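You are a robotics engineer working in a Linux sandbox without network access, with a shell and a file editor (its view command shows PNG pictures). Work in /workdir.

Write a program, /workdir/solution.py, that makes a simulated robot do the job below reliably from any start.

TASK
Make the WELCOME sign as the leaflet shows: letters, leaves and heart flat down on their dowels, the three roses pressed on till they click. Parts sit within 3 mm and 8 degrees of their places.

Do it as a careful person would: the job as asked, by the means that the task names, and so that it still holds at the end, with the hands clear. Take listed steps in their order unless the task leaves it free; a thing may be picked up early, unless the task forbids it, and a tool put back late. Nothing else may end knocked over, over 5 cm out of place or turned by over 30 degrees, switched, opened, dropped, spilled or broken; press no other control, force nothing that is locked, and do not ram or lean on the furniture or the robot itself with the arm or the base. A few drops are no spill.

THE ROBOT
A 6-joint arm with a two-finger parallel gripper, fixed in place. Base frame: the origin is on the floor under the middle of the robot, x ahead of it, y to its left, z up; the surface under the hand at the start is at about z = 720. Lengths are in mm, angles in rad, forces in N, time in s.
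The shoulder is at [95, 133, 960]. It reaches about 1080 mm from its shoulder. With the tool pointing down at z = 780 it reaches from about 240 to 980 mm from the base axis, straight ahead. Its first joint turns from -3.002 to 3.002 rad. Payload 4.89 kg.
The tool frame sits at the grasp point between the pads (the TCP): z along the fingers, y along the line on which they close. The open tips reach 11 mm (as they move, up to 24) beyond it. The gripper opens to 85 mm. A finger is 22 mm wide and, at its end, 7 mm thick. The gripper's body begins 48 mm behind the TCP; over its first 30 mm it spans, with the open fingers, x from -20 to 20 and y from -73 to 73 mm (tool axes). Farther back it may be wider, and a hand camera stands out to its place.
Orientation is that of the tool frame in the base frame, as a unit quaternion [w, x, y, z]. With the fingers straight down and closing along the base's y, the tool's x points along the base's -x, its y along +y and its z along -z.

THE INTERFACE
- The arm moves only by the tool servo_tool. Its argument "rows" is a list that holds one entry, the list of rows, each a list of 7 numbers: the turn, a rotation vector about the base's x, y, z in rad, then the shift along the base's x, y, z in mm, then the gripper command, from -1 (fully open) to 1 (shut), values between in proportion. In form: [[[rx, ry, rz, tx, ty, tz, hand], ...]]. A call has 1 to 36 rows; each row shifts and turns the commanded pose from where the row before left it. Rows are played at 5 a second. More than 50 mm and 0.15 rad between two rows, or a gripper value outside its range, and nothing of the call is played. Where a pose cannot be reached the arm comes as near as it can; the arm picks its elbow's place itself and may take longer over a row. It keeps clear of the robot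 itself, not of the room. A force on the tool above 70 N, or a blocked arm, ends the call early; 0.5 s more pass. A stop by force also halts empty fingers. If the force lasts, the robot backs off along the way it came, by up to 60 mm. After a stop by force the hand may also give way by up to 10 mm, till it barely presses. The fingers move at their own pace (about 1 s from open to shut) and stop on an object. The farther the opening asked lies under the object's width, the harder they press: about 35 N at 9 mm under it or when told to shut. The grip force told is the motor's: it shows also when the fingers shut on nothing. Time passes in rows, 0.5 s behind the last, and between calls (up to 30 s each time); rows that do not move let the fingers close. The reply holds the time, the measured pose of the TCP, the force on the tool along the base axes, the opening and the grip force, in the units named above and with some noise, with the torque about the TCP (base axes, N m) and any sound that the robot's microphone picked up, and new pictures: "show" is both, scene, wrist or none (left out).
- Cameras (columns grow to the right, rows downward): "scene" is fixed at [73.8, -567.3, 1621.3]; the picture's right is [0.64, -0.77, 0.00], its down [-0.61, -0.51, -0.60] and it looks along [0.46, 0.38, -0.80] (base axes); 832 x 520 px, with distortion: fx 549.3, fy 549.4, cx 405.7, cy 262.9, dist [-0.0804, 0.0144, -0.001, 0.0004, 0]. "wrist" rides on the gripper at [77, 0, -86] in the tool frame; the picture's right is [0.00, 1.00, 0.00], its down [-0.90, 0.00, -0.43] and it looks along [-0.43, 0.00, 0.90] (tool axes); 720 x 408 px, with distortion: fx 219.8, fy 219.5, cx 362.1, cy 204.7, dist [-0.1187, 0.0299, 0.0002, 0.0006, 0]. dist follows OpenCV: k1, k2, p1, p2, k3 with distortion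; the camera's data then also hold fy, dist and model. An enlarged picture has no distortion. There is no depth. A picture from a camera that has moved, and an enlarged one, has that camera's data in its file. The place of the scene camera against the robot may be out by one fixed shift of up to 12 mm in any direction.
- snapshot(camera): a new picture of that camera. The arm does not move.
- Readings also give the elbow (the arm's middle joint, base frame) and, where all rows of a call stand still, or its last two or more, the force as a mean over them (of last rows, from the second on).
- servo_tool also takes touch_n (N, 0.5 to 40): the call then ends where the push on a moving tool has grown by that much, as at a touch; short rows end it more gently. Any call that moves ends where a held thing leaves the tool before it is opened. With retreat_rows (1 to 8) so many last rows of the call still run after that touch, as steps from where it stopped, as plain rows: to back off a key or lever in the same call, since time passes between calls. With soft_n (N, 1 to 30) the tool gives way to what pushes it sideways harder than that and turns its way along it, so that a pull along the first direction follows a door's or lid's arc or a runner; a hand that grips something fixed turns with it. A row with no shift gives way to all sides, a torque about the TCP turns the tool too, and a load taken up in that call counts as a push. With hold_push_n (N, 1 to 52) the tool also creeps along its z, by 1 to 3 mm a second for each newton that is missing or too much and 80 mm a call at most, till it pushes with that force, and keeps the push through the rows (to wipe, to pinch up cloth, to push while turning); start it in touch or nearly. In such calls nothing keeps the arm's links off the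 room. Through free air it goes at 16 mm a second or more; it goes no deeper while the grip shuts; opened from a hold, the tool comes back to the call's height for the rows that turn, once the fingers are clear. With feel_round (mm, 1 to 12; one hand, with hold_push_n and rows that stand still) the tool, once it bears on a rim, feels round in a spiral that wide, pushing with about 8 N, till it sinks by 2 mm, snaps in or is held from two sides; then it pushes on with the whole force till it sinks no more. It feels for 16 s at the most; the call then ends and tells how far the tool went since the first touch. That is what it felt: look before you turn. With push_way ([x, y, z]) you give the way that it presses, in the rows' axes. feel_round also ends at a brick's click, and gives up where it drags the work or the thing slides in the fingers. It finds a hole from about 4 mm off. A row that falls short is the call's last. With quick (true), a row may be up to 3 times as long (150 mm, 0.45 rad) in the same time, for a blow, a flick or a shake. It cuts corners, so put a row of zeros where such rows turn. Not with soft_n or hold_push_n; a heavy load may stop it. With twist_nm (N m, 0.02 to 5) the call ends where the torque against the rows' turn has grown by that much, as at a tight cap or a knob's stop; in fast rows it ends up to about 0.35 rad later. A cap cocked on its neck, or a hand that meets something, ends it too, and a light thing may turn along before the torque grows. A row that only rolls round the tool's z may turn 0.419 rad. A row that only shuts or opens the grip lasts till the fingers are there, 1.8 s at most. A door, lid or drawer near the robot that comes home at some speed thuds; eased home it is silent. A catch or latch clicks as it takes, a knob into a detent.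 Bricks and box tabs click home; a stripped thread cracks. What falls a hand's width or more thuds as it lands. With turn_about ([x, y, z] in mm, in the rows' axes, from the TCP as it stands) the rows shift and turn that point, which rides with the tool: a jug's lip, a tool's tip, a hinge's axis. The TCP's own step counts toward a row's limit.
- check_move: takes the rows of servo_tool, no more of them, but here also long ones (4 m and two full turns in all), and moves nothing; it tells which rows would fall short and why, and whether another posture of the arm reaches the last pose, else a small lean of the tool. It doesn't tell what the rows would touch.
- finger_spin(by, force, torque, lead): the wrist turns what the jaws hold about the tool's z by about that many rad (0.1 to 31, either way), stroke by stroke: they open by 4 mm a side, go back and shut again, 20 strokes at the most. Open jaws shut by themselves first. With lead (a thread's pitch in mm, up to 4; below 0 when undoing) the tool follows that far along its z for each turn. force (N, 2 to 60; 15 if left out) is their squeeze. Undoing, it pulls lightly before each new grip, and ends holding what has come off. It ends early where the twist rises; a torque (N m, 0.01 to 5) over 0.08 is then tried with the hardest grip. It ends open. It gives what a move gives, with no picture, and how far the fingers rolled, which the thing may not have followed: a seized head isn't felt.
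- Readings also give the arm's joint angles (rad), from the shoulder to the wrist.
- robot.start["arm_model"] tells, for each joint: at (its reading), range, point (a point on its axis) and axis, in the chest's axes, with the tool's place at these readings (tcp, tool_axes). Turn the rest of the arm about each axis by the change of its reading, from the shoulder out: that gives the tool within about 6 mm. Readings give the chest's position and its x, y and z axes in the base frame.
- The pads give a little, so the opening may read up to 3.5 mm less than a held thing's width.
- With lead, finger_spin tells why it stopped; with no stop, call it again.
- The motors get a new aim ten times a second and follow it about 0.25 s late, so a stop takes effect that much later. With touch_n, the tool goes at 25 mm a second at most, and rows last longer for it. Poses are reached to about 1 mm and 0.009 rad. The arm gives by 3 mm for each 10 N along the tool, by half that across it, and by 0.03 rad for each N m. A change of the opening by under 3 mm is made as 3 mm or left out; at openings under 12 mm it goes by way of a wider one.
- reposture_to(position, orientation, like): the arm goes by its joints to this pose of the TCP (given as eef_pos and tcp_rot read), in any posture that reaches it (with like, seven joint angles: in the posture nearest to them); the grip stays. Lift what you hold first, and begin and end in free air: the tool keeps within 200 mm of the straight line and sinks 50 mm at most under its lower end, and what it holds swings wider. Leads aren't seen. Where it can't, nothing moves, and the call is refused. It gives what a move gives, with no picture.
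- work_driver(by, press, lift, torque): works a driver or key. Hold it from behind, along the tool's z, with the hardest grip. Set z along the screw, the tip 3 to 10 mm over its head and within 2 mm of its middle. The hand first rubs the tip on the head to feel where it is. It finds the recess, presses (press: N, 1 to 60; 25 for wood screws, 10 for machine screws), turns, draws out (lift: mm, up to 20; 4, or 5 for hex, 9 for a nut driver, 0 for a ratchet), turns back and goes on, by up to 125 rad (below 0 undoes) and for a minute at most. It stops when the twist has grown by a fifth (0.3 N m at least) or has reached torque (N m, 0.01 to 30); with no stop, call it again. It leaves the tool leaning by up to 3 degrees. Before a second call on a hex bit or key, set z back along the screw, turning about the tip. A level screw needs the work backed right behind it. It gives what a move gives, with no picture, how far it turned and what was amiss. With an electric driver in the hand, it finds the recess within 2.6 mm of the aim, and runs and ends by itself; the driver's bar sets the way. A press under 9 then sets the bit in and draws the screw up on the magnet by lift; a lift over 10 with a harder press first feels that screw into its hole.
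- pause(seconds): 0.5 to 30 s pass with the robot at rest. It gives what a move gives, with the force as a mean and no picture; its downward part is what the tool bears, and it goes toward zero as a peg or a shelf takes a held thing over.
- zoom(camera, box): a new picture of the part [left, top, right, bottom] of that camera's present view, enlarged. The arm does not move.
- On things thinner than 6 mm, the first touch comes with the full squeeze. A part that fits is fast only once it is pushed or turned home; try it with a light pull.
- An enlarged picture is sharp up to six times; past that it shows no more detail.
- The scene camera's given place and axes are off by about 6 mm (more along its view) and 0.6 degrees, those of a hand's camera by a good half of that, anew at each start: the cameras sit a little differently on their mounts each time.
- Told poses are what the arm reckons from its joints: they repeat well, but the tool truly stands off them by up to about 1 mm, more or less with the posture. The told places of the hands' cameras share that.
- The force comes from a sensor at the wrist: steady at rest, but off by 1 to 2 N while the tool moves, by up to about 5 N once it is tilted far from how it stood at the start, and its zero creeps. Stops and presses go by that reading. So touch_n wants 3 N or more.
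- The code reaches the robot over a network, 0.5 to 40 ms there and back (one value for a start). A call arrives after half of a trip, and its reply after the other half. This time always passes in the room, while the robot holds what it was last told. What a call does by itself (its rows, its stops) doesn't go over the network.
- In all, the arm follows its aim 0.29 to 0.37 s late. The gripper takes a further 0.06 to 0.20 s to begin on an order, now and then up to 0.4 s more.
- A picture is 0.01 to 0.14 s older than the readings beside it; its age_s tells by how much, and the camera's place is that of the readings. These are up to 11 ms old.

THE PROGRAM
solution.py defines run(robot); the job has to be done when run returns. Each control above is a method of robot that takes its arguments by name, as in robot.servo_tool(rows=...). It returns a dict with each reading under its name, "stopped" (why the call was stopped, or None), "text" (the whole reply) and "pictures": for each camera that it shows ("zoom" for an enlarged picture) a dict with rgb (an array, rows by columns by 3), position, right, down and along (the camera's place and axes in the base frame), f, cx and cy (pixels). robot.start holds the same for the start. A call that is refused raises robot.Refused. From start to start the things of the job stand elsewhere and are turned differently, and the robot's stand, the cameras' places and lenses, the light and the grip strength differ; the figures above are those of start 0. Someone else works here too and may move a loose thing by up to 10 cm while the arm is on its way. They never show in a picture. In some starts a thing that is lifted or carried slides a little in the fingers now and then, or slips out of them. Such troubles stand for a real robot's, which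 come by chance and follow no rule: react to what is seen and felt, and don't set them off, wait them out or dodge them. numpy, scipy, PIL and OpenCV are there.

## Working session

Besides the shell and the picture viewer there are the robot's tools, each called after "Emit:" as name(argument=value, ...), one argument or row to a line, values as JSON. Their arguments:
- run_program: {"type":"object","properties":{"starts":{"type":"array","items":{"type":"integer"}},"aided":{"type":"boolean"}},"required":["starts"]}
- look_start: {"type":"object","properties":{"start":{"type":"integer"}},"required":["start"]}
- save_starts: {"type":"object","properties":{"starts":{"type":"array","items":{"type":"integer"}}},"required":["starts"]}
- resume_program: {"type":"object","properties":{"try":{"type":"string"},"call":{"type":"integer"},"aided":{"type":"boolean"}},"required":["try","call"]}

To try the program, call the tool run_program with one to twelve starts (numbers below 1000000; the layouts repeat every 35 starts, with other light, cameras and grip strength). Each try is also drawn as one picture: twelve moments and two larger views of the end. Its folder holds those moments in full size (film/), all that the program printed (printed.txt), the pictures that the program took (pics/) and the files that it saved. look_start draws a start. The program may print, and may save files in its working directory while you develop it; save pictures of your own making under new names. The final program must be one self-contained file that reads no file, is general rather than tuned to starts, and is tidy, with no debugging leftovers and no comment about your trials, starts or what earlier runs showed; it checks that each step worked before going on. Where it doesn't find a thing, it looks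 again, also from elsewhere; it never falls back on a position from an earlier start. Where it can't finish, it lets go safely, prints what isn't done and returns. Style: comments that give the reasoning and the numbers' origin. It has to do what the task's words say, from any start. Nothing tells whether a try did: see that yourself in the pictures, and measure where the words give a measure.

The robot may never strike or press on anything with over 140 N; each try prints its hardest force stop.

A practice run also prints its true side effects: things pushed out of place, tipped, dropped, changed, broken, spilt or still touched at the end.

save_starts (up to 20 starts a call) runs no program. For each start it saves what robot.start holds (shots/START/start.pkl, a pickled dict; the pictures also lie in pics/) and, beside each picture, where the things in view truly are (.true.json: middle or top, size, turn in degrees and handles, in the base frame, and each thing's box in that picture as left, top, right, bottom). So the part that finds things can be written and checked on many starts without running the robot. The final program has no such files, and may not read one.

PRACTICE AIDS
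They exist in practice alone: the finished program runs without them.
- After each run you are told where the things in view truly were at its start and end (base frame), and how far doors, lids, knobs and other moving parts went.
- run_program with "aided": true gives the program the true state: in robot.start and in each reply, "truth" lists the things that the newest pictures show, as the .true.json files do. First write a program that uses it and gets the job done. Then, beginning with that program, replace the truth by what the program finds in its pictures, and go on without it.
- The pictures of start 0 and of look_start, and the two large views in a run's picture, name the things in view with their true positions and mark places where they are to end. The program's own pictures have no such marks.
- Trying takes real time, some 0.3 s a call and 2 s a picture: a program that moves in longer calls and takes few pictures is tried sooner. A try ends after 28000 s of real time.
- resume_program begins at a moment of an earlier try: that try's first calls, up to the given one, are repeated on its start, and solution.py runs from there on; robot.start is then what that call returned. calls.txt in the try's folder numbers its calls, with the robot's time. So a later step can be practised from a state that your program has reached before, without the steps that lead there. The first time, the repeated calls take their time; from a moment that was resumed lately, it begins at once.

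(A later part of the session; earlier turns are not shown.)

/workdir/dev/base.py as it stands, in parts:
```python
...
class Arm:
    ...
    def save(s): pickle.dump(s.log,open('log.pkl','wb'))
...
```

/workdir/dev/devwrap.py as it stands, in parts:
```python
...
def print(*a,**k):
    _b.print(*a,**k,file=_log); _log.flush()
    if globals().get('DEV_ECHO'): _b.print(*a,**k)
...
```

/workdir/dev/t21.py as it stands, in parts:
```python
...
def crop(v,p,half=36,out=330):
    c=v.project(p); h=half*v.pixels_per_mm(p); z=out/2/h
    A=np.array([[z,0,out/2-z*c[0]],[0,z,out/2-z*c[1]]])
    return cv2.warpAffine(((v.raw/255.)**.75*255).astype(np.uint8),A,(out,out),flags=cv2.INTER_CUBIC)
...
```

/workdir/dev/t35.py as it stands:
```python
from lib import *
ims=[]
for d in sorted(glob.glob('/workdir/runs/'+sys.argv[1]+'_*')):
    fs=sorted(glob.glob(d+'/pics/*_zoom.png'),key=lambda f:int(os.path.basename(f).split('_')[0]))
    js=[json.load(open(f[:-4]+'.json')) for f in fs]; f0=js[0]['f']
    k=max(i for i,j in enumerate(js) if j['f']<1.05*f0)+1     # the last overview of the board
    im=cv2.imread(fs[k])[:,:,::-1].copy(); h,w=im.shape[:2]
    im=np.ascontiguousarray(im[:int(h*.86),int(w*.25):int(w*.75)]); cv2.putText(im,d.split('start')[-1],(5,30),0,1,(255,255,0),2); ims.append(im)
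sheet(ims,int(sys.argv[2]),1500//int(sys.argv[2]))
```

View /tmp/a.png

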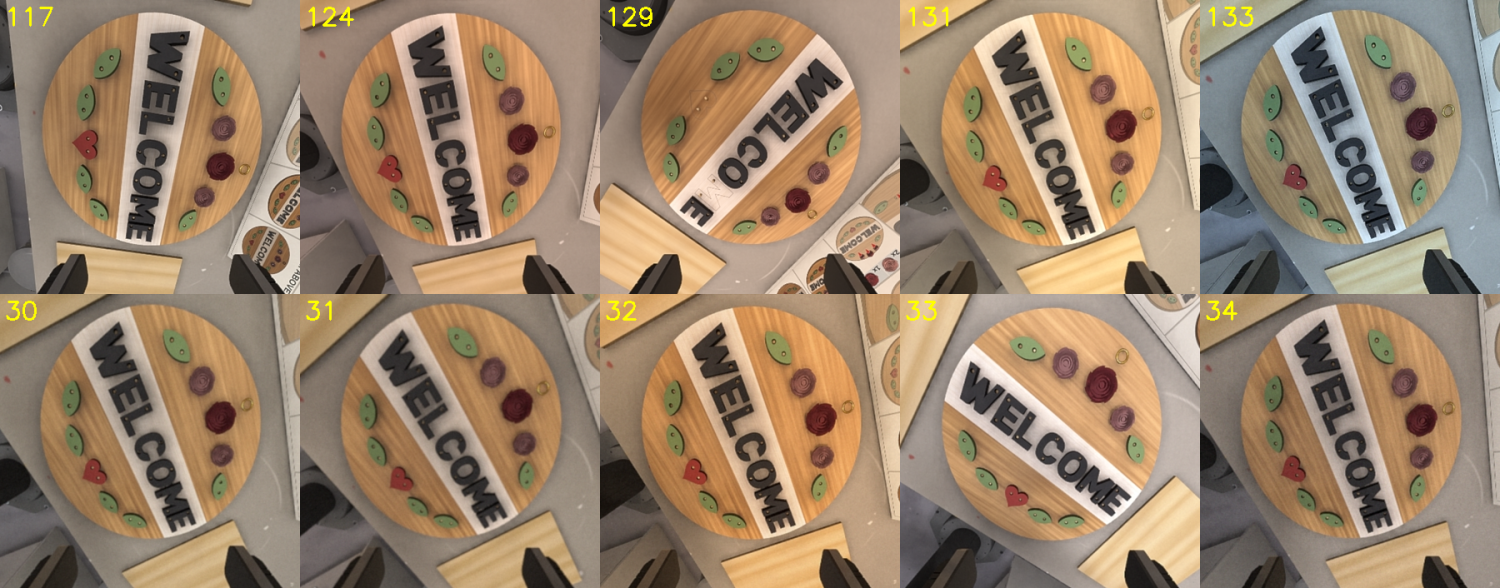

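Emit:
run_program(
  starts=[140,141,142,143,144,145,146,147,148,149,150,151],
)

```text
start 140: the program ran to its end; ended at 879 s after 443 calls; force stops 0; side effects: none; picture: runs/038_start140/film.png
truly, at the start (base frame, mm): round sign board middle [640.0, -65.0, 735.0], turned -90.0 degrees; wooden letter w middle [607.0, 196.0, 736.0], turned -93.0 degrees; wooden letter e middle [759.0, 260.0, 732.0], turned -176.0 degrees; wooden letter l middle [435.0, 240.0, 731.0], turned 69.0 degrees; wooden letter c middle [691.0, 324.0, 736.0], turned 8.0 degrees; wooden letter o middle [599.0, 355.0, 736.0], turned -68.0 degrees; wooden letter m middle [490.0, 389.0, 733.0], turned 112.0 degrees; wooden letter e middle [697.0, 200.0, 736.0], turned -84.0 degrees; wooden leaf middle [800.0, -319.0, 726.0], turned 95.0 degrees; wooden leaf middle [628.0, -487.0, 735.0], turned -77.0 degrees; wooden leaf middle [725.0, -542.0, 726.0], turned -170.0 degrees; wooden leaf middle [668.0, -310.0, 735.0], turned 149.0 degrees; wooden leaf middle [446.0, -380.0, 731.0], turned -171.0 degrees; wooden leaf middle [589.0, -573.0, 726.0], turned -146.0 degrees; wooden heart middle [574.0, 284.0, 735.0], turned 9.0 degrees; large rose middle [605.0, -390.0, 742.0], turned 0.0 degrees
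truly, at the end (base frame, mm): round sign board middle [640.0, -65.0, 735.0], turned -90.0 degrees; wooden letter w middle [640.0, 74.0, 748.0], turned -90.0 degrees; wooden letter e middle [640.0, -215.0, 748.0], turned -90.0 degrees; wooden letter l middle [640.0, -18.0, 748.0], turned -90.0 degrees; wooden letter c middle [640.0, -62.0, 748.0], turned -90.0 degrees; wooden letter o middle [640.0, -112.0, 748.0], turned 90.0 degrees; wooden letter m middle [640.0, -166.0, 748.0], turned -90.0 degrees; wooden letter e middle [640.0, 21.0, 748.0], turned -90.0 degrees; wooden leaf middle [527.0, -125.0, 747.0], turned -78.0 degrees; wooden leaf middle [556.0, -180.0, 747.0], turned 132.0 degrees; wooden leaf middle [557.0, 51.0, 747.0], turned 47.0 degrees; wooden leaf middle [728.0, 47.0, 747.0], turned -65.0 degrees; wooden leaf middle [528.0, -4.0, 747.0], turned 77.0 degrees; wooden leaf middle [728.0, -176.0, 747.0], turned 66.0 degrees; wooden heart middle [528.0, -65.0, 747.0], turned -90.0 degrees; large rose middle [758.0, -65.0, 755.0], turned -90.0 degrees
The sign is made.

start 141: the program ran to its end; ended at 889 s after 462 calls; force stops 0; side effects: none; picture: runs/038_start141/film.png
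truly, at the start (base frame, mm): round sign board middle [724.0, -169.0, 735.0], turned -90.0 degrees; wooden letter w middle [695.0, 96.0, 736.0], turned -96.0 degrees; wooden letter e middle [580.0, 90.0, 736.0], turned 14.0 degrees; wooden letter l middle [536.0, 190.0, 733.0], turned -119.0 degrees; wooden letter c middle [780.0, 136.0, 736.0], turned -59.0 degrees; wooden letter o middle [824.0, 298.0, 732.0], turned 117.0 degrees; wooden letter m middle [973.0, 150.0, 727.0], turned -127.0 degrees; wooden letter e middle [887.0, 63.0, 727.0], turned -125.0 degrees; wooden leaf middle [923.0, -427.0, 726.0], turned -76.0 degrees; wooden leaf middle [777.0, -532.0, 735.0], turned -173.0 degrees; wooden leaf middle [850.0, -536.0, 733.0], turned 107.0 degrees; wooden leaf middle [705.0, -417.0, 735.0], turned -91.0 degrees; wooden leaf middle [736.0, -589.0, 735.0], turned 55.0 degrees; wooden leaf middle [587.0, -558.0, 735.0], turned 19.0 degrees; wooden heart middle [697.0, 169.0, 735.0], turned -93.0 degrees; large rose middle [705.0, -490.0, 742.0], turned 0.0 degrees
truly, at the end (base frame, mm): round sign board middle [724.0, -169.0, 735.0], turned -90.0 degrees; wooden letter w middle [723.0, -30.0, 748.0], turned -90.0 degrees; wooden letter e middle [724.0, -83.0, 748.0], turned -90.0 degrees; wooden letter l middle [724.0, -122.0, 748.0], turned -89.0 degrees; wooden letter c middle [724.0, -166.0, 748.0], turned -90.0 degrees; wooden letter o middle [724.0, -216.0, 748.0], turned -90.0 degrees; wooden letter m middle [725.0, -269.0, 748.0], turned -90.0 degrees; wooden letter e middle [725.0, -317.0, 748.0], turned -90.0 degrees; wooden leaf middle [612.0, -109.0, 747.0], turned 78.0 degrees; wooden leaf middle [640.0, -54.0, 747.0], turned 48.0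 degrees; wooden leaf middle [612.0, -229.0, 747.0], turned -78.0 degrees; wooden leaf middle [642.0, -284.0, 747.0], turned 132.0 degrees; wooden leaf middle [812.0, -280.0, 747.0], turned -114.0 degrees; wooden leaf middle [811.0, -57.0, 747.0], turned -66.0 degrees; wooden heart middle [612.0, -170.0, 747.0], turned -90.0 degrees; large rose middle [842.0, -168.0, 755.0], turned -89.0 degrees
The sign is made.

start 142: the program ran to its end; ended at 914 s after 477 calls; force stops 0; side effects: none; picture: runs/038_start142/film.png
truly, at the start (base frame, mm): round sign board middle [640.0, -165.0, 735.0], turned -90.0 degrees; wooden letter w middle [598.0, 101.0, 736.0], turned -96.0 degrees; wooden letter e middle [633.0, 246.0, 736.0], turned 120.0 degrees; wooden letter l middle [523.0, 131.0, 736.0], turned 6.0 degrees; wooden letter c middle [466.0, 199.0, 736.0], turned 101.0 degrees; wooden letter o middle [516.0, 273.0, 736.0], turned 53.0 degrees; wooden letter m middle [747.0, 83.0, 734.0], turned -116.0 degrees; wooden letter e middle [764.0, 226.0, 732.0], turned 64.0 degrees; wooden leaf middle [747.0, -426.0, 733.0], turned -41.0 degrees; wooden leaf middle [548.0, -395.0, 735.0], turned -19.0 degrees; wooden leaf middle [798.0, -562.0, 726.0], turned 68.0 degrees; wooden leaf middle [602.0, -418.0, 735.0], turned -97.0 degrees; wooden leaf middle [482.0, -601.0, 732.0], turned 124.0 degrees; wooden leaf middle [480.0, -506.0, 735.0], turned 12.0 degrees; wooden heart middle [600.0, 174.0, 735.0], turned -93.0 degrees; large rose middle [601.0, -503.0, 742.0], turned 78.0 degrees
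truly, at the end (base frame, mm): round sign board middle [640.0, -165.0, 735.0], turned -90.0 degrees; wooden letter w middle [640.0, -26.0, 748.0], turned -90.0 degrees; wooden letter e middle [640.0, -79.0, 748.0], turned -90.0 degrees; wooden letter l middle [640.0, -119.0, 748.0], turned -90.0 degrees; wooden letter c middle [640.0, -162.0, 748.0], turned -90.0 degrees; wooden letter o middle [640.0, -212.0, 748.0], turned -90.0 degrees; wooden letter m middle [640.0, -266.0, 748.0], turned -90.0 degrees; wooden letter e middle [640.0, -314.0, 748.0], turned -90.0 degrees; wooden leaf middle [528.0, -106.0, 747.0], turned 78.0 degrees; wooden leaf middle [557.0, -49.0, 747.0], turned 47.0 degrees; wooden leaf middle [528.0, -225.0, 747.0], turned -78.0 degrees; wooden leaf middle [728.0, -277.0, 747.0], turned 66.0 degrees; wooden leaf middle [556.0, -280.0, 747.0], turned 133.0 degrees; wooden leaf middle [728.0, -53.0, 747.0], turned -65.0 degrees; wooden heart middle [527.0, -165.0, 747.0], turned -90.0 degrees; large rose middle [758.0, -165.0, 755.0], turned -38.0 degrees
Trying again: stopped in row 7: the held thing left the tool; the commanded pose is now the measured one
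The sign is made.

start 143: the program ran to its end; ended at 888 s after 460 calls; force stops 0; side effects: none; picture: runs/038_start143/film.png
truly, at the start (base frame, mm): round sign board middle [790.0, -15.0, 735.0], turned -90.0 degrees; wooden letter w middle [755.0, 237.0, 736.0], turned -95.0 degrees; wooden letter e middle [884.0, 275.0, 736.0], turned -103.0 degrees; wooden letter l middle [584.0, 328.0, 727.0], turned 21.0 degrees; wooden letter c middle [978.0, 292.0, 727.0], turned 141.0 degrees; wooden letter o middle [652.0, 217.0, 736.0], turned -9.0 degrees; wooden letter m middle [757.0, 432.0, 733.0], turned -167.0 degrees; wooden letter e middle [680.0, 359.0, 736.0], turned 1.0 degrees; wooden leaf middle [873.0, -233.0, 735.0], turned 173.0 degrees; wooden leaf middle [620.0, -334.0, 735.0], turned 109.0 degrees; wooden leaf middle [903.0, -373.0, 731.0], turned 105.0 degrees; wooden leaf middle [806.0, -275.0, 735.0], turned -131.0 degrees; wooden leaf middle [642.0, -430.0, 735.0], turned 177.0 degrees; wooden leaf middle [712.0, -529.0, 726.0], turned -127.0 degrees; wooden heart middle [756.0, 310.0, 735.0], turned -92.0 degrees; large rose middle [755.0, -340.0, 742.0], turned 0.0 degrees
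truly, at the end (base frame, mm): round sign board middle [790.0, -15.0, 735.0], turned -90.0 degrees; wooden letter e middle [791.0, 71.0, 748.0], turned -90.0 degrees; wooden letter l middle [790.0, 31.0, 748.0], turned -90.0 degrees; wooden letter c middle [790.0, -12.0, 748.0], turned -90.0 degrees; wooden letter o middle [790.0, -62.0, 748.0], turned 90.0 degrees; wooden letter m middle [790.0, -116.0, 748.0], turned -90.0 degrees; wooden letter e middle [790.0, -165.0, 748.0], turned -90.0 degrees; wooden leaf middle [678.0, 46.0, 747.0], turned 78.0 degrees; wooden leaf middle [707.0, 100.0, 747.0], turned -132.0 degrees; wooden leaf middle [678.0, -75.0, 747.0], turned -77.0 degrees; wooden leaf middle [878.0, -127.0, 747.0], turned 66.0 degrees; wooden leaf middle [706.0, -130.0, 747.0], turned 132.0 degrees; wooden heart middle [678.0, -15.0, 747.0], turned -90.0 degrees; large rose middle [908.0, -15.0, 755.0], turned -91.0 degrees; small rose middle [896.0, -73.0, 753.0], turned -33.0 degrees; flower board middle [755.0, -340.0, 724.0], turned -90.0 degrees
The sign is made.

start 144: the program ran to its end; ended at 893 s after 460 calls; force stops 0; side effects: none; picture: runs/038_start144/film.png
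truly, at the start (base frame, mm): round sign board middle [690.0, -15.0, 735.0], turned -90.0 degrees; wooden letter w middle [637.0, 246.0, 736.0], turned -99.0 degrees; wooden letter e middle [554.0, 419.0, 736.0], turned -93.0 degrees; wooden letter l middle [738.0, 395.0, 736.0], turned -58.0 degrees; wooden letter c middle [723.0, 254.0, 736.0], turned 118.0 degrees; wooden letter o middle [840.0, 230.0, 727.0], turned -139.0 degrees; wooden letter m middle [954.0, 355.0, 727.0], turned 63.0 degrees; wooden letter e middle [560.0, 235.0, 736.0], turned 139.0 degrees; wooden leaf middle [741.0, -237.0, 735.0], turned -12.0 degrees; wooden leaf middle [485.0, -304.0, 731.0], turned -169.0 degrees; wooden leaf middle [611.0, -399.0, 735.0], turned 136.0 degrees; wooden leaf middle [645.0, -262.0, 735.0], turned -92.0 degrees; wooden leaf middle [583.0, -262.0, 735.0], turned -46.0 degrees; wooden leaf middle [485.0, -418.0, 731.0], turned -161.0 degrees; wooden heart middle [643.0, 318.0, 735.0], turned -96.0 degrees; large rose middle [644.0, -335.0, 742.0], turned -1.0 degrees
truly, at the end (base frame, mm): round sign board middle [690.0, -15.0, 735.0], turned -90.0 degrees; wooden letter w middle [690.0, 124.0, 748.0], turned -90.0 degrees; wooden letter e middle [690.0, 71.0, 748.0], turned -90.0 degrees; wooden letter l middle [690.0, 31.0, 748.0], turned -90.0 degrees; wooden letter c middle [690.0, -12.0, 748.0], turned -90.0 degrees; wooden letter o middle [690.0, -62.0, 748.0], turned 90.0 degrees; wooden letter m middle [690.0, -116.0, 748.0], turned -90.0 degrees; wooden letter e middle [690.0, -164.0, 748.0], turned -89.0 degrees; wooden leaf middle [607.0, 100.0, 747.0], turned 48.0 degrees; wooden leaf middle [578.0, 46.0, 747.0], turned 78.0 degrees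; wooden leaf middle [778.0, -127.0, 747.0], turned -114.0 degrees; wooden leaf middle [607.0, -130.0, 747.0], turned 132.0 degrees; wooden leaf middle [578.0, -75.0, 747.0], turned 102.0 degrees; wooden heart middle [578.0, -15.0, 747.0], turned -90.0 degrees; large rose middle [808.0, -15.0, 755.0], turned -90.0 degrees; small rose middle [796.0, -73.0, 753.0], turned 65.0 degrees
The sign is made.

start 145: the program ran to its end; ended at 950 s after 480 calls; force stops 0; side effects: none; picture: runs/038_start145/film.png
truly, at the start (base frame, mm): round sign board middle [714.0, -61.0, 735.0], turned -89.0 degrees; wooden letter w middle [705.0, 187.0, 736.0], turned -95.0 degrees; wooden letter e middle [542.0, 199.0, 727.0], turned 3.0 degrees; wooden letter l middle [943.0, 330.0, 727.0], turned 84.0 degrees; wooden letter c middle [900.0, 184.0, 727.0], turned 136.0 degrees; wooden letter o middle [786.0, 364.0, 736.0], turned -121.0 degrees; wooden letter m middle [661.0, 374.0, 735.0], turned 138.0 degrees; wooden letter e middle [778.0, 193.0, 736.0], turned 98.0 degrees; wooden leaf middle [784.0, -288.0, 735.0], turned 154.0 degrees; wooden leaf middle [586.0, -568.0, 726.0], turned -87.0 degrees; wooden leaf middle [661.0, -470.0, 735.0], turned -177.0 degrees; wooden leaf middle [689.0, -321.0, 735.0], turned -110.0 degrees; wooden leaf middle [602.0, -420.0, 735.0], turned -86.0 degrees; wooden leaf middle [559.0, -345.0, 732.0], turned -101.0 degrees; wooden heart middle [706.0, 260.0, 735.0], turned -92.0 degrees; large rose middle [705.0, -390.0, 742.0], turned 0.0 degrees
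truly, at the end (base frame, mm): round sign board middle [714.0, -61.0, 735.0], turned -89.0 degrees; wooden letter w middle [710.0, 77.0, 748.0], turned -89.0 degrees; wooden letter e middle [712.0, 25.0, 748.0], turned -88.0 degrees; wooden letter l middle [713.0, -15.0, 748.0], turned -88.0 degrees; wooden letter c middle [714.0, -59.0, 748.0], turned -89.0 degrees; wooden letter o middle [714.0, -108.0, 748.0], turned 91.0 degrees; wooden letter m middle [716.0, -162.0, 748.0], turned -89.0 degrees; wooden letter e middle [717.0, -210.0, 748.0], turned -89.0 degrees; wooden leaf middle [804.0, -172.0, 747.0], turned -113.0 degrees; wooden leaf middle [799.0, 53.0, 747.0], turned 116.0 degrees; wooden leaf middle [601.0, -4.0, 747.0], turned 79.0 degrees; wooden leaf middle [633.0, -178.0, 747.0], turned 133.0 degrees; wooden leaf middle [629.0, 52.0, 747.0], turned 49.0 degrees; wooden leaf middle [603.0, -123.0, 747.0], turned -77.0 degrees; wooden heart middle [601.0, -63.0, 747.0], turned -89.0 degrees; large rose middle [832.0, -59.0, 755.0], turned -89.0 degrees
The sign is made.

start 146: the program ran to its end; ended at 898 s after 472 calls; force stops 0; side effects: none; picture: runs/038_start146/film.png
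truly, at the start (base frame, mm): round sign board middle [740.0, -115.0, 735.0], turned -90.0 degrees; wooden letter w middle [751.0, 151.0, 736.0], turned 110.0 degrees; wooden letter e middle [572.0, 255.0, 736.0], turned -68.0 degrees; wooden letter l middle [679.0, 113.0, 736.0], turned -111.0 degrees; wooden letter c middle [918.0, 236.0, 727.0], turned 5.0 degrees; wooden letter o middle [581.0, 129.0, 736.0], turned 115.0 degrees; wooden letter m middle [694.0, 289.0, 736.0], turned 110.0 degrees; wooden letter e middle [782.0, 304.0, 736.0], turned 8.0 degrees; wooden leaf middle [838.0, -374.0, 735.0], turned -153.0 degrees; wooden leaf middle [841.0, -449.0, 735.0], turned 134.0 degrees; wooden leaf middle [783.0, -530.0, 735.0], turned 91.0 degrees; wooden leaf middle [705.0, -367.0, 735.0], turned -91.0 degrees; wooden leaf middle [852.0, -532.0, 733.0], turned -178.0 degrees; wooden leaf middle [535.0, -436.0, 726.0], turned -72.0 degrees; wooden heart middle [691.0, 214.0, 735.0], turned -84.0 degrees; large rose middle [705.0, -440.0, 742.0], turned 0.0 degrees
truly, at the end (base frame, mm): round sign board middle [740.0, -115.0, 735.0], turned -90.0 degrees; wooden letter w middle [740.0, 23.0, 748.0], turned -90.0 degrees; wooden letter e middle [740.0, -28.0, 748.0], turned -90.0 degrees; wooden letter l middle [740.0, -69.0, 748.0], turned -90.0 degrees; wooden letter c middle [740.0, -112.0, 748.0], turned -90.0 degrees; wooden letter o middle [740.0, -162.0, 748.0], turned -90.0 degrees; wooden letter m middle [740.0, -215.0, 748.0], turned -90.0 degrees; wooden letter e middle [740.0, -264.0, 748.0], turned -90.0 degrees; wooden leaf middle [657.0, -230.0, 747.0], turned 132.0 degrees; wooden leaf middle [828.0, -3.0, 747.0], turned -66.0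 degrees; wooden leaf middle [657.0, 0.0, 747.0], turned -132.0 degrees; wooden leaf middle [828.0, -227.0, 747.0], turned 65.0 degrees; wooden leaf middle [628.0, -175.0, 747.0], turned -78.0 degrees; wooden leaf middle [628.0, -55.0, 747.0], turned 78.0 degrees; wooden heart middle [627.0, -115.0, 747.0], turned -90.0 degrees; large rose middle [858.0, -115.0, 755.0], turned -89.0 degrees
Trying again: the leaf is no longer where it was
The sign is made.

start 147: the program ran to its end; ended at 982 s after 479 calls; force stops 0; side effects: none; picture: runs/038_start147/film.png
truly, at the start (base frame, mm): round sign board middle [790.0, -65.0, 735.0], turned -90.0 degrees; wooden letter w middle [755.0, 187.0, 736.0], turned -95.0 degrees; wooden letter e middle [895.0, 343.0, 736.0], turned -2.0 degrees; wooden letter l middle [647.0, 281.0, 736.0], turned 55.0 degrees; wooden letter c middle [670.0, 387.0, 732.0], turned -95.0 degrees; wooden letter o middle [611.0, 171.0, 735.0], turned -40.0 degrees; wooden letter m middle [790.0, 381.0, 733.0], turned -88.0 degrees; wooden letter e middle [887.0, 219.0, 736.0], turned 35.0 degrees; wooden leaf middle [876.0, -293.0, 735.0], turned -18.0 degrees; wooden leaf middle [938.0, -388.0, 726.0], turned 4.0 degrees; wooden leaf middle [842.0, -406.0, 735.0], turned -123.0 degrees; wooden leaf middle [755.0, -317.0, 735.0], turned -91.0 degrees; wooden leaf middle [739.0, -533.0, 726.0], turned -18.0 degrees; wooden leaf middle [631.0, -396.0, 735.0], turned -76.0 degrees; wooden heart middle [756.0, 260.0, 735.0], turned -92.0 degrees; large rose middle [755.0, -390.0, 742.0], turned 0.0 degrees
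truly, at the end (base frame, mm): round sign board middle [790.0, -65.0, 735.0], turned -90.0 degrees; wooden letter w middle [790.0, 73.0, 748.0], turned -90.0 degrees; wooden letter e middle [790.0, 21.0, 748.0], turned -90.0 degrees; wooden letter l middle [790.0, -18.0, 748.0], turned -90.0 degrees; wooden letter c middle [790.0, -63.0, 748.0], turned -90.0 degrees; wooden letter o middle [790.0, -112.0, 748.0], turned 90.0 degrees; wooden letter m middle [790.0, -166.0, 748.0], turned -90.0 degrees; wooden letter e middle [790.0, -214.0, 748.0], turned -90.0 degrees; wooden leaf middle [878.0, -177.0, 747.0], turned 66.0 degrees; wooden leaf middle [678.0, -125.0, 747.0], turned -78.0 degrees; wooden leaf middle [706.0, -180.0, 747.0], turned 132.0 degrees; wooden leaf middle [878.0, 47.0, 747.0], turned 114.0 degrees; wooden leaf middle [708.0, 50.0, 747.0], turned 48.0 degrees; wooden leaf middle [678.0, -5.0, 747.0], turned 75.0 degrees; wooden heart middle [678.0, -65.0, 747.0], turned -90.0 degrees; large rose middle [908.0, -65.0, 755.0], turned -89.0 degrees
The sign is made.

start 148: the program ran to its end; ended at 1128 s after 537 calls; force stops 0; side effects: none; picture: runs/038_start148/film.png
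truly, at the start (base frame, mm): round sign board middle [727.0, -53.0, 735.0], turned -90.0 degrees; wooden letter w middle [722.0, 188.0, 736.0], turned 74.0 degrees; wooden letter e middle [982.0, 279.0, 727.0], turned -46.0 degrees; wooden letter l middle [662.0, 393.0, 733.0], turned -50.0 degrees; wooden letter c middle [603.0, 257.0, 736.0], turned 123.0 degrees; wooden letter o middle [615.0, 187.0, 736.0], turned -89.0 degrees; wooden letter m middle [825.0, 276.0, 736.0], turned -24.0 degrees; wooden letter e middle [746.0, 382.0, 733.0], turned -2.0 degrees; wooden leaf middle [792.0, -294.0, 735.0], turned -114.0 degrees; wooden leaf middle [553.0, -308.0, 732.0], turned -138.0 degrees; wooden leaf middle [907.0, -389.0, 726.0], turned 87.0 degrees; wooden leaf middle [705.0, -317.0, 735.0], turned -91.0 degrees; wooden leaf middle [660.0, -479.0, 735.0], turned -150.0 degrees; wooden leaf middle [580.0, -573.0, 726.0], turned -83.0 degrees; wooden heart middle [719.0, 264.0, 735.0], turned -173.0 degrees; large rose middle [755.0, -363.0, 742.0], turned 89.0 degrees
truly, at the end (base frame, mm): round sign board middle [727.0, -53.0, 735.0], turned -90.0 degrees; wooden letter w middle [727.0, 85.0, 748.0], turned -90.0 degrees; wooden letter e middle [727.0, 33.0, 748.0], turned -90.0 degrees; wooden letter l middle [727.0, -7.0, 748.0], turned -90.0 degrees; wooden letter c middle [728.0, -50.0, 748.0], turned -90.0 degrees; wooden letter o middle [728.0, -100.0, 748.0], turned 90.0 degrees; wooden letter m middle [728.0, -154.0, 748.0], turned -90.0 degrees; wooden letter e middle [728.0, -202.0, 748.0], turned -90.0 degrees; wooden leaf middle [816.0, -165.0, 747.0], turned 66.0 degrees; wooden leaf middle [615.0, 7.0, 747.0], turned 78.0 degrees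; wooden leaf middle [615.0, -114.0, 747.0], turned -78.0 degrees; wooden leaf middle [645.0, 62.0, 747.0], turned 48.0 degrees; wooden leaf middle [645.0, -168.0, 747.0], turned 132.0 degrees; wooden leaf middle [815.0, 59.0, 747.0], turned 116.0 degrees; wooden heart middle [616.0, -53.0, 747.0], turned -90.0 degrees; large rose middle [845.0, -53.0, 755.0], turned 12.0 degrees
Trying again: stopped in row 8: the held thing left the tool; the commanded pose is now the measured one
Trying again: stopped in row 7: the held thing left the tool; the commanded pose is now the measured one
The sign is made.

start 149: the program ran to its end; ended at 1219 s after 597 calls; force stops 0; side effects: none; picture: runs/038_start149/film.png
truly, at the start (base frame, mm): round sign board middle [619.0, -203.0, 735.0], turned -91.0 degrees; wooden letter w middle [605.0, 37.0, 736.0], turned -95.0 degrees; wooden letter e middle [448.0, 139.0, 732.0], turned 172.0 degrees; wooden letter l middle [643.0, 205.0, 736.0], turned -46.0 degrees; wooden letter c middle [825.0, 82.0, 727.0], turned 134.0 degrees; wooden letter o middle [526.0, 96.0, 736.0], turned 133.0 degrees; wooden letter m middle [539.0, 237.0, 733.0], turned -121.0 degrees; wooden letter e middle [734.0, 142.0, 736.0], turned -16.0 degrees; wooden leaf middle [759.0, -459.0, 735.0], turned -44.0 degrees; wooden leaf middle [481.0, -620.0, 733.0], turned -94.0 degrees; wooden leaf middle [742.0, -547.0, 735.0], turned 98.0 degrees; wooden leaf middle [625.0, -462.0, 735.0], turned -90.0 degrees; wooden leaf middle [571.0, -704.0, 726.0], turned 110.0 degrees; wooden leaf middle [436.0, -551.0, 726.0], turned -36.0 degrees; wooden heart middle [662.0, 121.0, 735.0], turned -82.0 degrees; large rose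 middle [649.0, -535.0, 742.0], turned -173.0 degrees
truly, at the end (base frame, mm): round sign board middle [619.0, -203.0, 735.0], turned -91.0 degrees; wooden letter w middle [620.0, -64.0, 748.0], turned -91.0 degrees; wooden letter e middle [617.0, -352.0, 748.0], turned -91.0 degrees; wooden letter l middle [620.0, -157.0, 748.0], turned -91.0 degrees; wooden letter c middle [619.0, -200.0, 748.0], turned -90.0 degrees; wooden letter o middle [618.0, -249.0, 748.0], turned -91.0 degrees; wooden letter m middle [617.0, -304.0, 748.0], turned -91.0 degrees; wooden letter e middle [620.0, -116.0, 748.0], turned -91.0 degrees; wooden leaf middle [708.0, -91.0, 747.0], turned 114.0 degrees; wooden leaf middle [506.0, -260.0, 747.0], turned -79.0 degrees; wooden leaf middle [508.0, -140.0, 747.0], turned -103.0 degrees; wooden leaf middle [537.0, -86.0, 747.0], turned 46.0 degrees; wooden leaf middle [705.0, -316.0, 747.0], turned -115.0 degrees; wooden leaf middle [533.0, -316.0, 747.0], turned 132.0 degrees; wooden heart middle [506.0, -201.0, 747.0], turned -91.0 degrees; large rose middle [737.0, -204.0, 755.0], turned 63.0 degrees
The sign is made.

start 150: the program ran to its end; ended at 848 s after 456 calls; force stops 0; side effects: none; picture: runs/038_start150/film.png
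truly, at the start (base frame, mm): round sign board middle [687.0, -153.0, 735.0], turned -91.0 degrees; wooden letter w middle [655.0, 87.0, 736.0], turned -95.0 degrees; wooden letter e middle [520.0, 218.0, 736.0], turned 64.0 degrees; wooden letter l middle [482.0, 146.0, 727.0], turned -34.0 degrees; wooden letter c middle [897.0, 110.0, 727.0], turned -96.0 degrees; wooden letter o middle [769.0, 186.0, 736.0], turned 27.0 degrees; wooden letter m middle [627.0, 269.0, 736.0], turned -126.0 degrees; wooden letter e middle [822.0, 287.0, 727.0], turned -103.0 degrees; wooden leaf middle [825.0, -452.0, 726.0], turned 61.0 degrees; wooden leaf middle [619.0, -651.0, 726.0], turned 148.0 degrees; wooden leaf middle [717.0, -672.0, 726.0], turned 109.0 degrees; wooden leaf middle [672.0, -411.0, 735.0], turned 67.0 degrees; wooden leaf middle [548.0, -392.0, 735.0], turned 153.0 degrees; wooden leaf middle [497.0, -618.0, 726.0], turned 136.0 degrees; wooden heart middle [648.0, 169.0, 735.0], turned -148.0 degrees; large rose middle [659.0, -486.0, 742.0], turned 1.0 degrees
truly, at the end (base frame, mm): round sign board middle [687.0, -153.0, 735.0], turned -90.0 degrees; wooden letter w middle [688.0, -15.0, 748.0], turned -90.0 degrees; wooden letter e middle [688.0, -67.0, 748.0], turned -91.0 degrees; wooden letter l middle [688.0, -107.0, 748.0], turned -90.0 degrees; wooden letter c middle [688.0, -151.0, 748.0], turned -91.0 degrees; wooden letter o middle [687.0, -200.0, 748.0], turned -90.0 degrees; wooden letter m middle [687.0, -254.0, 748.0], turned -90.0 degrees; wooden letter e middle [687.0, -303.0, 748.0], turned -90.0 degrees; wooden leaf middle [575.0, -212.0, 747.0], turned -78.0 degrees; wooden leaf middle [776.0, -42.0, 747.0], turned -66.0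 degrees; wooden leaf middle [576.0, -92.0, 747.0], turned -103.0 degrees; wooden leaf middle [605.0, -38.0, 747.0], turned -133.0 degrees; wooden leaf middle [775.0, -266.0, 747.0], turned -115.0 degrees; wooden leaf middle [604.0, -267.0, 747.0], turned -48.0 degrees; wooden heart middle [576.0, -153.0, 747.0], turned -90.0 degrees; large rose middle [805.0, -154.0, 755.0], turned -90.0 degrees
The sign is made.

start 151: the program ran to its end; ended at 938 s after 470 calls; force stops 0; side effects: none; picture: runs/038_start151/film.png
truly, at the start (base frame, mm): round sign board middle [790.0, -15.0, 735.0], turned -90.0 degrees; wooden letter w middle [755.0, 237.0, 736.0], turned -95.0 degrees; wooden letter e middle [889.0, 411.0, 736.0], turned 30.0 degrees; wooden letter l middle [820.0, 363.0, 736.0], turned 12.0 degrees; wooden letter c middle [764.0, 451.0, 727.0], turned -73.0 degrees; wooden letter o middle [626.0, 375.0, 736.0], turned -25.0 degrees; wooden letter m middle [755.0, 383.0, 736.0], turned -93.0 degrees; wooden letter e middle [879.0, 211.0, 736.0], turned -65.0 degrees; wooden leaf middle [897.0, -238.0, 735.0], turned 4.0 degrees; wooden leaf middle [966.0, -344.0, 726.0], turned -176.0 degrees; wooden leaf middle [621.0, -466.0, 731.0], turned -137.0 degrees; wooden leaf middle [755.0, -267.0, 735.0], turned -91.0 degrees; wooden leaf middle [889.0, -430.0, 735.0], turned -95.0 degrees; wooden leaf middle [749.0, -495.0, 726.0], turned 121.0 degrees; wooden heart middle [756.0, 310.0, 735.0], turned -92.0 degrees; large rose middle [792.0, -333.0, 742.0], turned -1.0 degrees
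truly, at the end (base frame, mm): round sign board middle [790.0, -15.0, 735.0], turned -90.0 degrees; wooden letter w middle [789.0, 124.0, 748.0], turned -90.0 degrees; wooden letter e middle [790.0, -164.0, 748.0], turned -91.0 degrees; wooden letter l middle [790.0, 32.0, 748.0], turned -90.0 degrees; wooden letter c middle [790.0, -12.0, 748.0], turned -90.0 degrees; wooden letter o middle [790.0, -62.0, 748.0], turned 90.0 degrees; wooden letter m middle [790.0, -116.0, 748.0], turned -90.0 degrees; wooden letter e middle [790.0, 71.0, 748.0], turned -90.0 degrees; wooden leaf middle [707.0, -130.0, 747.0], turned -48.0 degrees; wooden leaf middle [678.0, 45.0, 747.0], turned 78.0 degrees; wooden leaf middle [707.0, 100.0, 747.0], turned 48.0 degrees; wooden leaf middle [877.0, 97.0, 747.0], turned 113.0 degrees; wooden leaf middle [678.0, -75.0, 747.0], turned 102.0 degrees; wooden leaf middle [878.0, -127.0, 747.0], turned -114.0 degrees; wooden heart middle [678.0, -15.0, 747.0], turned -90.0 degrees; large rose middle [908.0, -15.0, 755.0], turned -90.0 degrees
The sign is made.
```

```bash
cd /workdir/dev && python3 t35.py 038 4; md5sum ../solution.py ../runs/038_start140/solution.py ../runs/023_start30/solution.py; ls ../runs/038_start142; head -5 ../runs/038_start142/calls.txt; grep -c -i -E "snap|click" ../runs/038_start1*/calls.txt
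```

```text
11d2641f9461bdc4ec53fe26ed0664eb  ../solution.py
11d2641f9461bdc4ec53fe26ed0664eb  ../runs/038_start140/solution.py
11d2641f9461bdc4ec53fe26ed0664eb  ../runs/023_start30/solution.py
calls.txt
film
film.png
pics
printed.txt
solution.py
1 1.3 s servo_tool
2 2.7 s servo_tool
3 5.7 s servo_tool
4 5.8 s zoom
5 7.8 s servo_tool
../runs/038_start140/calls.txt:0
../runs/038_start141/calls.txt:0
../runs/038_start142/calls.txt:0
../runs/038_start143/calls.txt:0
../runs/038_start144/calls.txt:0
../runs/038_start145/calls.txt:0
../runs/038_start146/calls.txt:0
../runs/038_start147/calls.txt:0
../runs/038_start148/calls.txt:0
../runs/038_start149/calls.txt:0
../runs/038_start150/calls.txt:0
../runs/038_start151/calls.txt:0
```

View /tmp/a.png

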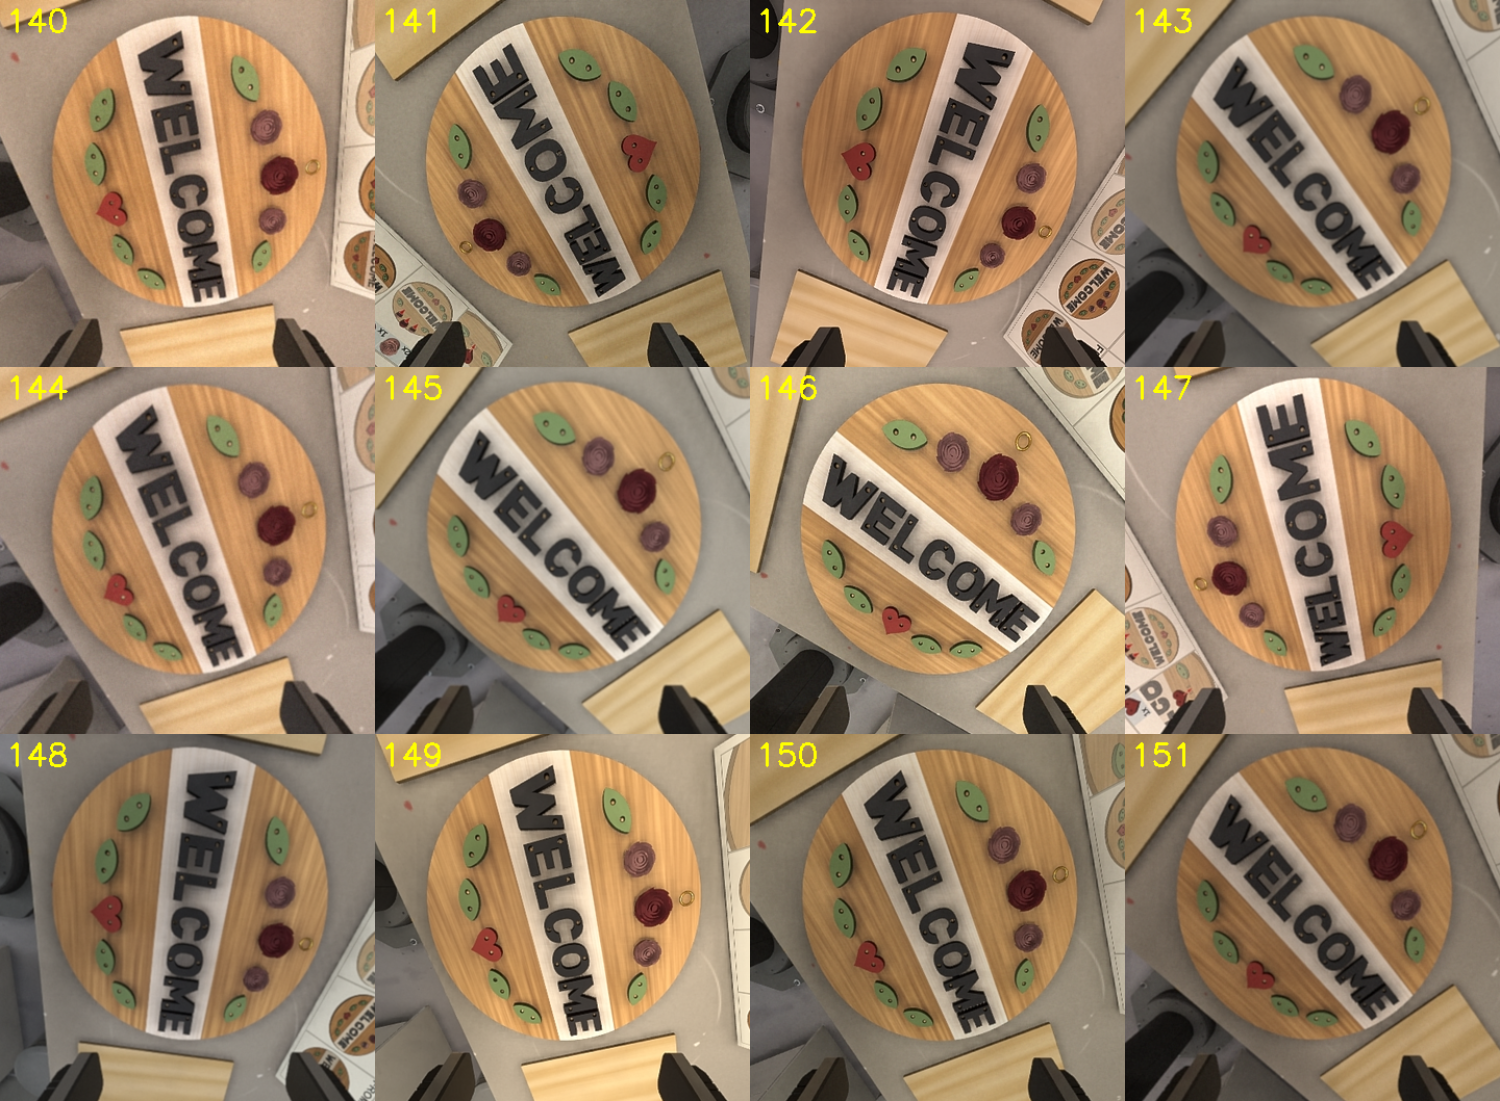

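View /workdir/runs/038_start148/film.png

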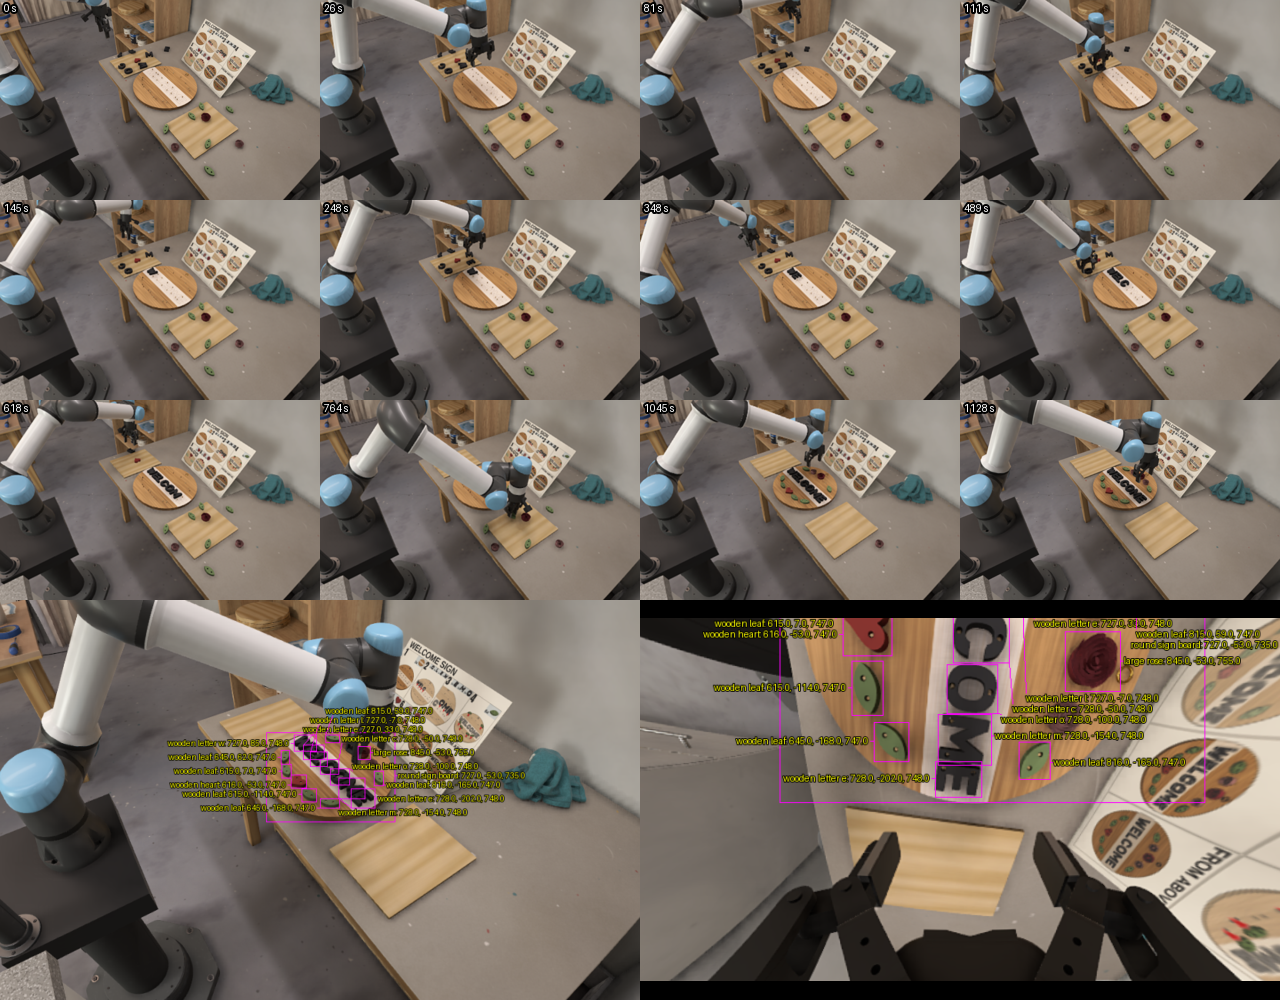

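```bash
cd /workdir/runs/038_start148 && ls film && ls pics | sort -n | tail -4 && python3 - <<'E'
from PIL import Image
import glob,os
f=Image.open('film.png'); print(f.size)
z=sorted(glob.glob('pics/*_zoom.png'),key=lambda f:int(os.path.basename(f).split('_')[0]))[-1]
fs=sorted(glob.glob('film/*.png')); print(fs[-3:])
W=Image.new('RGB',(1440,900))
W.paste(f.crop((960,610,1200,800)).resize((620,490),Image.LANCZOS),(0,0))
W.paste(Image.open(z).convert('RGB').resize((720,408)),(720,0))
for k,n in enumerate(fs[-2:]): 
    im=Image.open(n).convert('RGB'); im.thumbnail((720,408)); W.paste(im,(720*k,490))
W.save('/tmp/a.png')
E
```

```text
00_0s.png
01_26s.png
02_81s.png
03_111s.png
04_145s.png
05_248s.png
06_348s.png
07_489s.png
08_618s.png
09_764s.png
10_1045s.png
11_1128s.png
585_zoom.json
585_zoom.png
586_zoom.json
586_zoom.png
(1280, 1000)
['film/09_764s.png', 'film/10_1045s.png', 'film/11_1128s.png']
```

View /tmp/a.png

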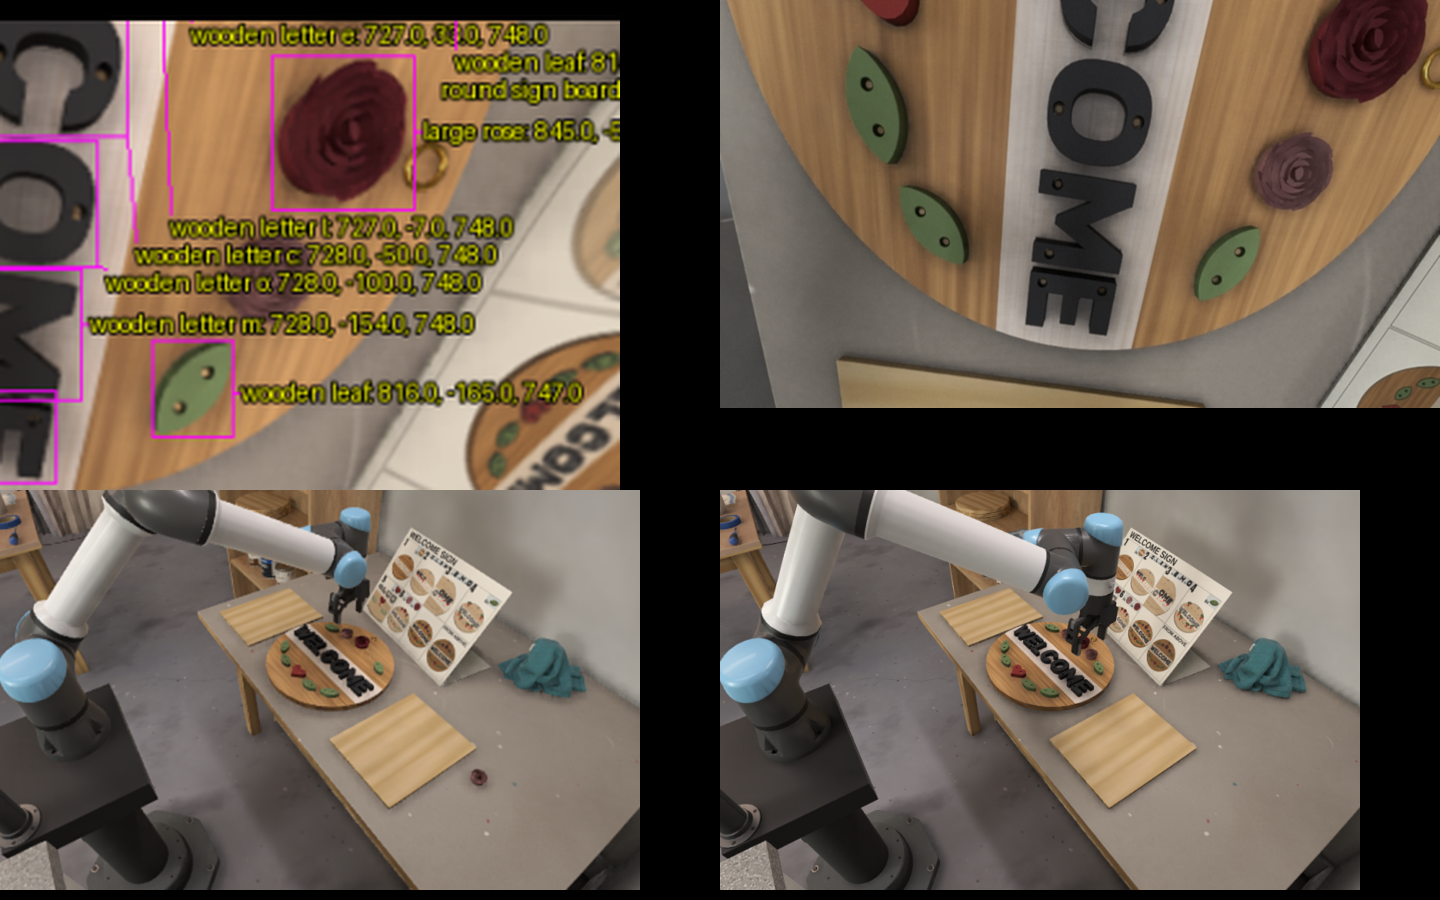

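```bash
cd /workdir/runs && for d in 023_* 038_*; do echo "$d: $(cut -c1-90 $d/printed.txt | sort | uniq -c | tr '\n' '|')"; done; md5sum ../solution.py; python3 -m py_compile ../solution.py && echo ok
```

```text
023_start117:       1 The sign is made.|
023_start124:       1 The sign is made.|
023_start129:       3 Leaving this step for later: no heart is to be seen within reach.|      3 Leaving this step for later: no letter M is to be seen within reach.|      1 Not done: the letter M of step 6 is not on its dowels; the heart of step 14 is not on its |
023_start131:       1 The sign is made.|
023_start133:       1 The sign is made.|      3 Trying again: stopped in row 8: the held thing left the tool; the commanded pose is now th|
023_start30:       1 The sign is made.|
023_start31:       1 The sign is made.|
023_start32:       1 The sign is made.|
023_start33:       1 The sign is made.|
023_start34:       1 The sign is made.|
038_start140:       1 The sign is made.|
038_start141:       1 The sign is made.|
038_start142:       1 The sign is made.|      1 Trying again: stopped in row 7: the held thing left the tool; the commanded pose is now th|
038_start143:       1 The sign is made.|
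038_start144:       1 The sign is made.|
038_start145:       1 The sign is made.|
038_start146:       1 The sign is made.|      1 Trying again: the leaf is no longer where it was|
038_start147:       1 The sign is made.|
038_start148:       1 The sign is made.|      1 Trying again: stopped in row 7: the held thing left the tool; the commanded pose is now th|      1 Trying again: stopped in row 8: the held thing left the tool; the commanded pose is now th|
038_start149:       1 The sign is made.|
038_start150:       1 The sign is made.|
038_start151:       1 The sign is made.|
11d2641f9461bdc4ec53fe26ed0664eb  ../solution.py
ok
```

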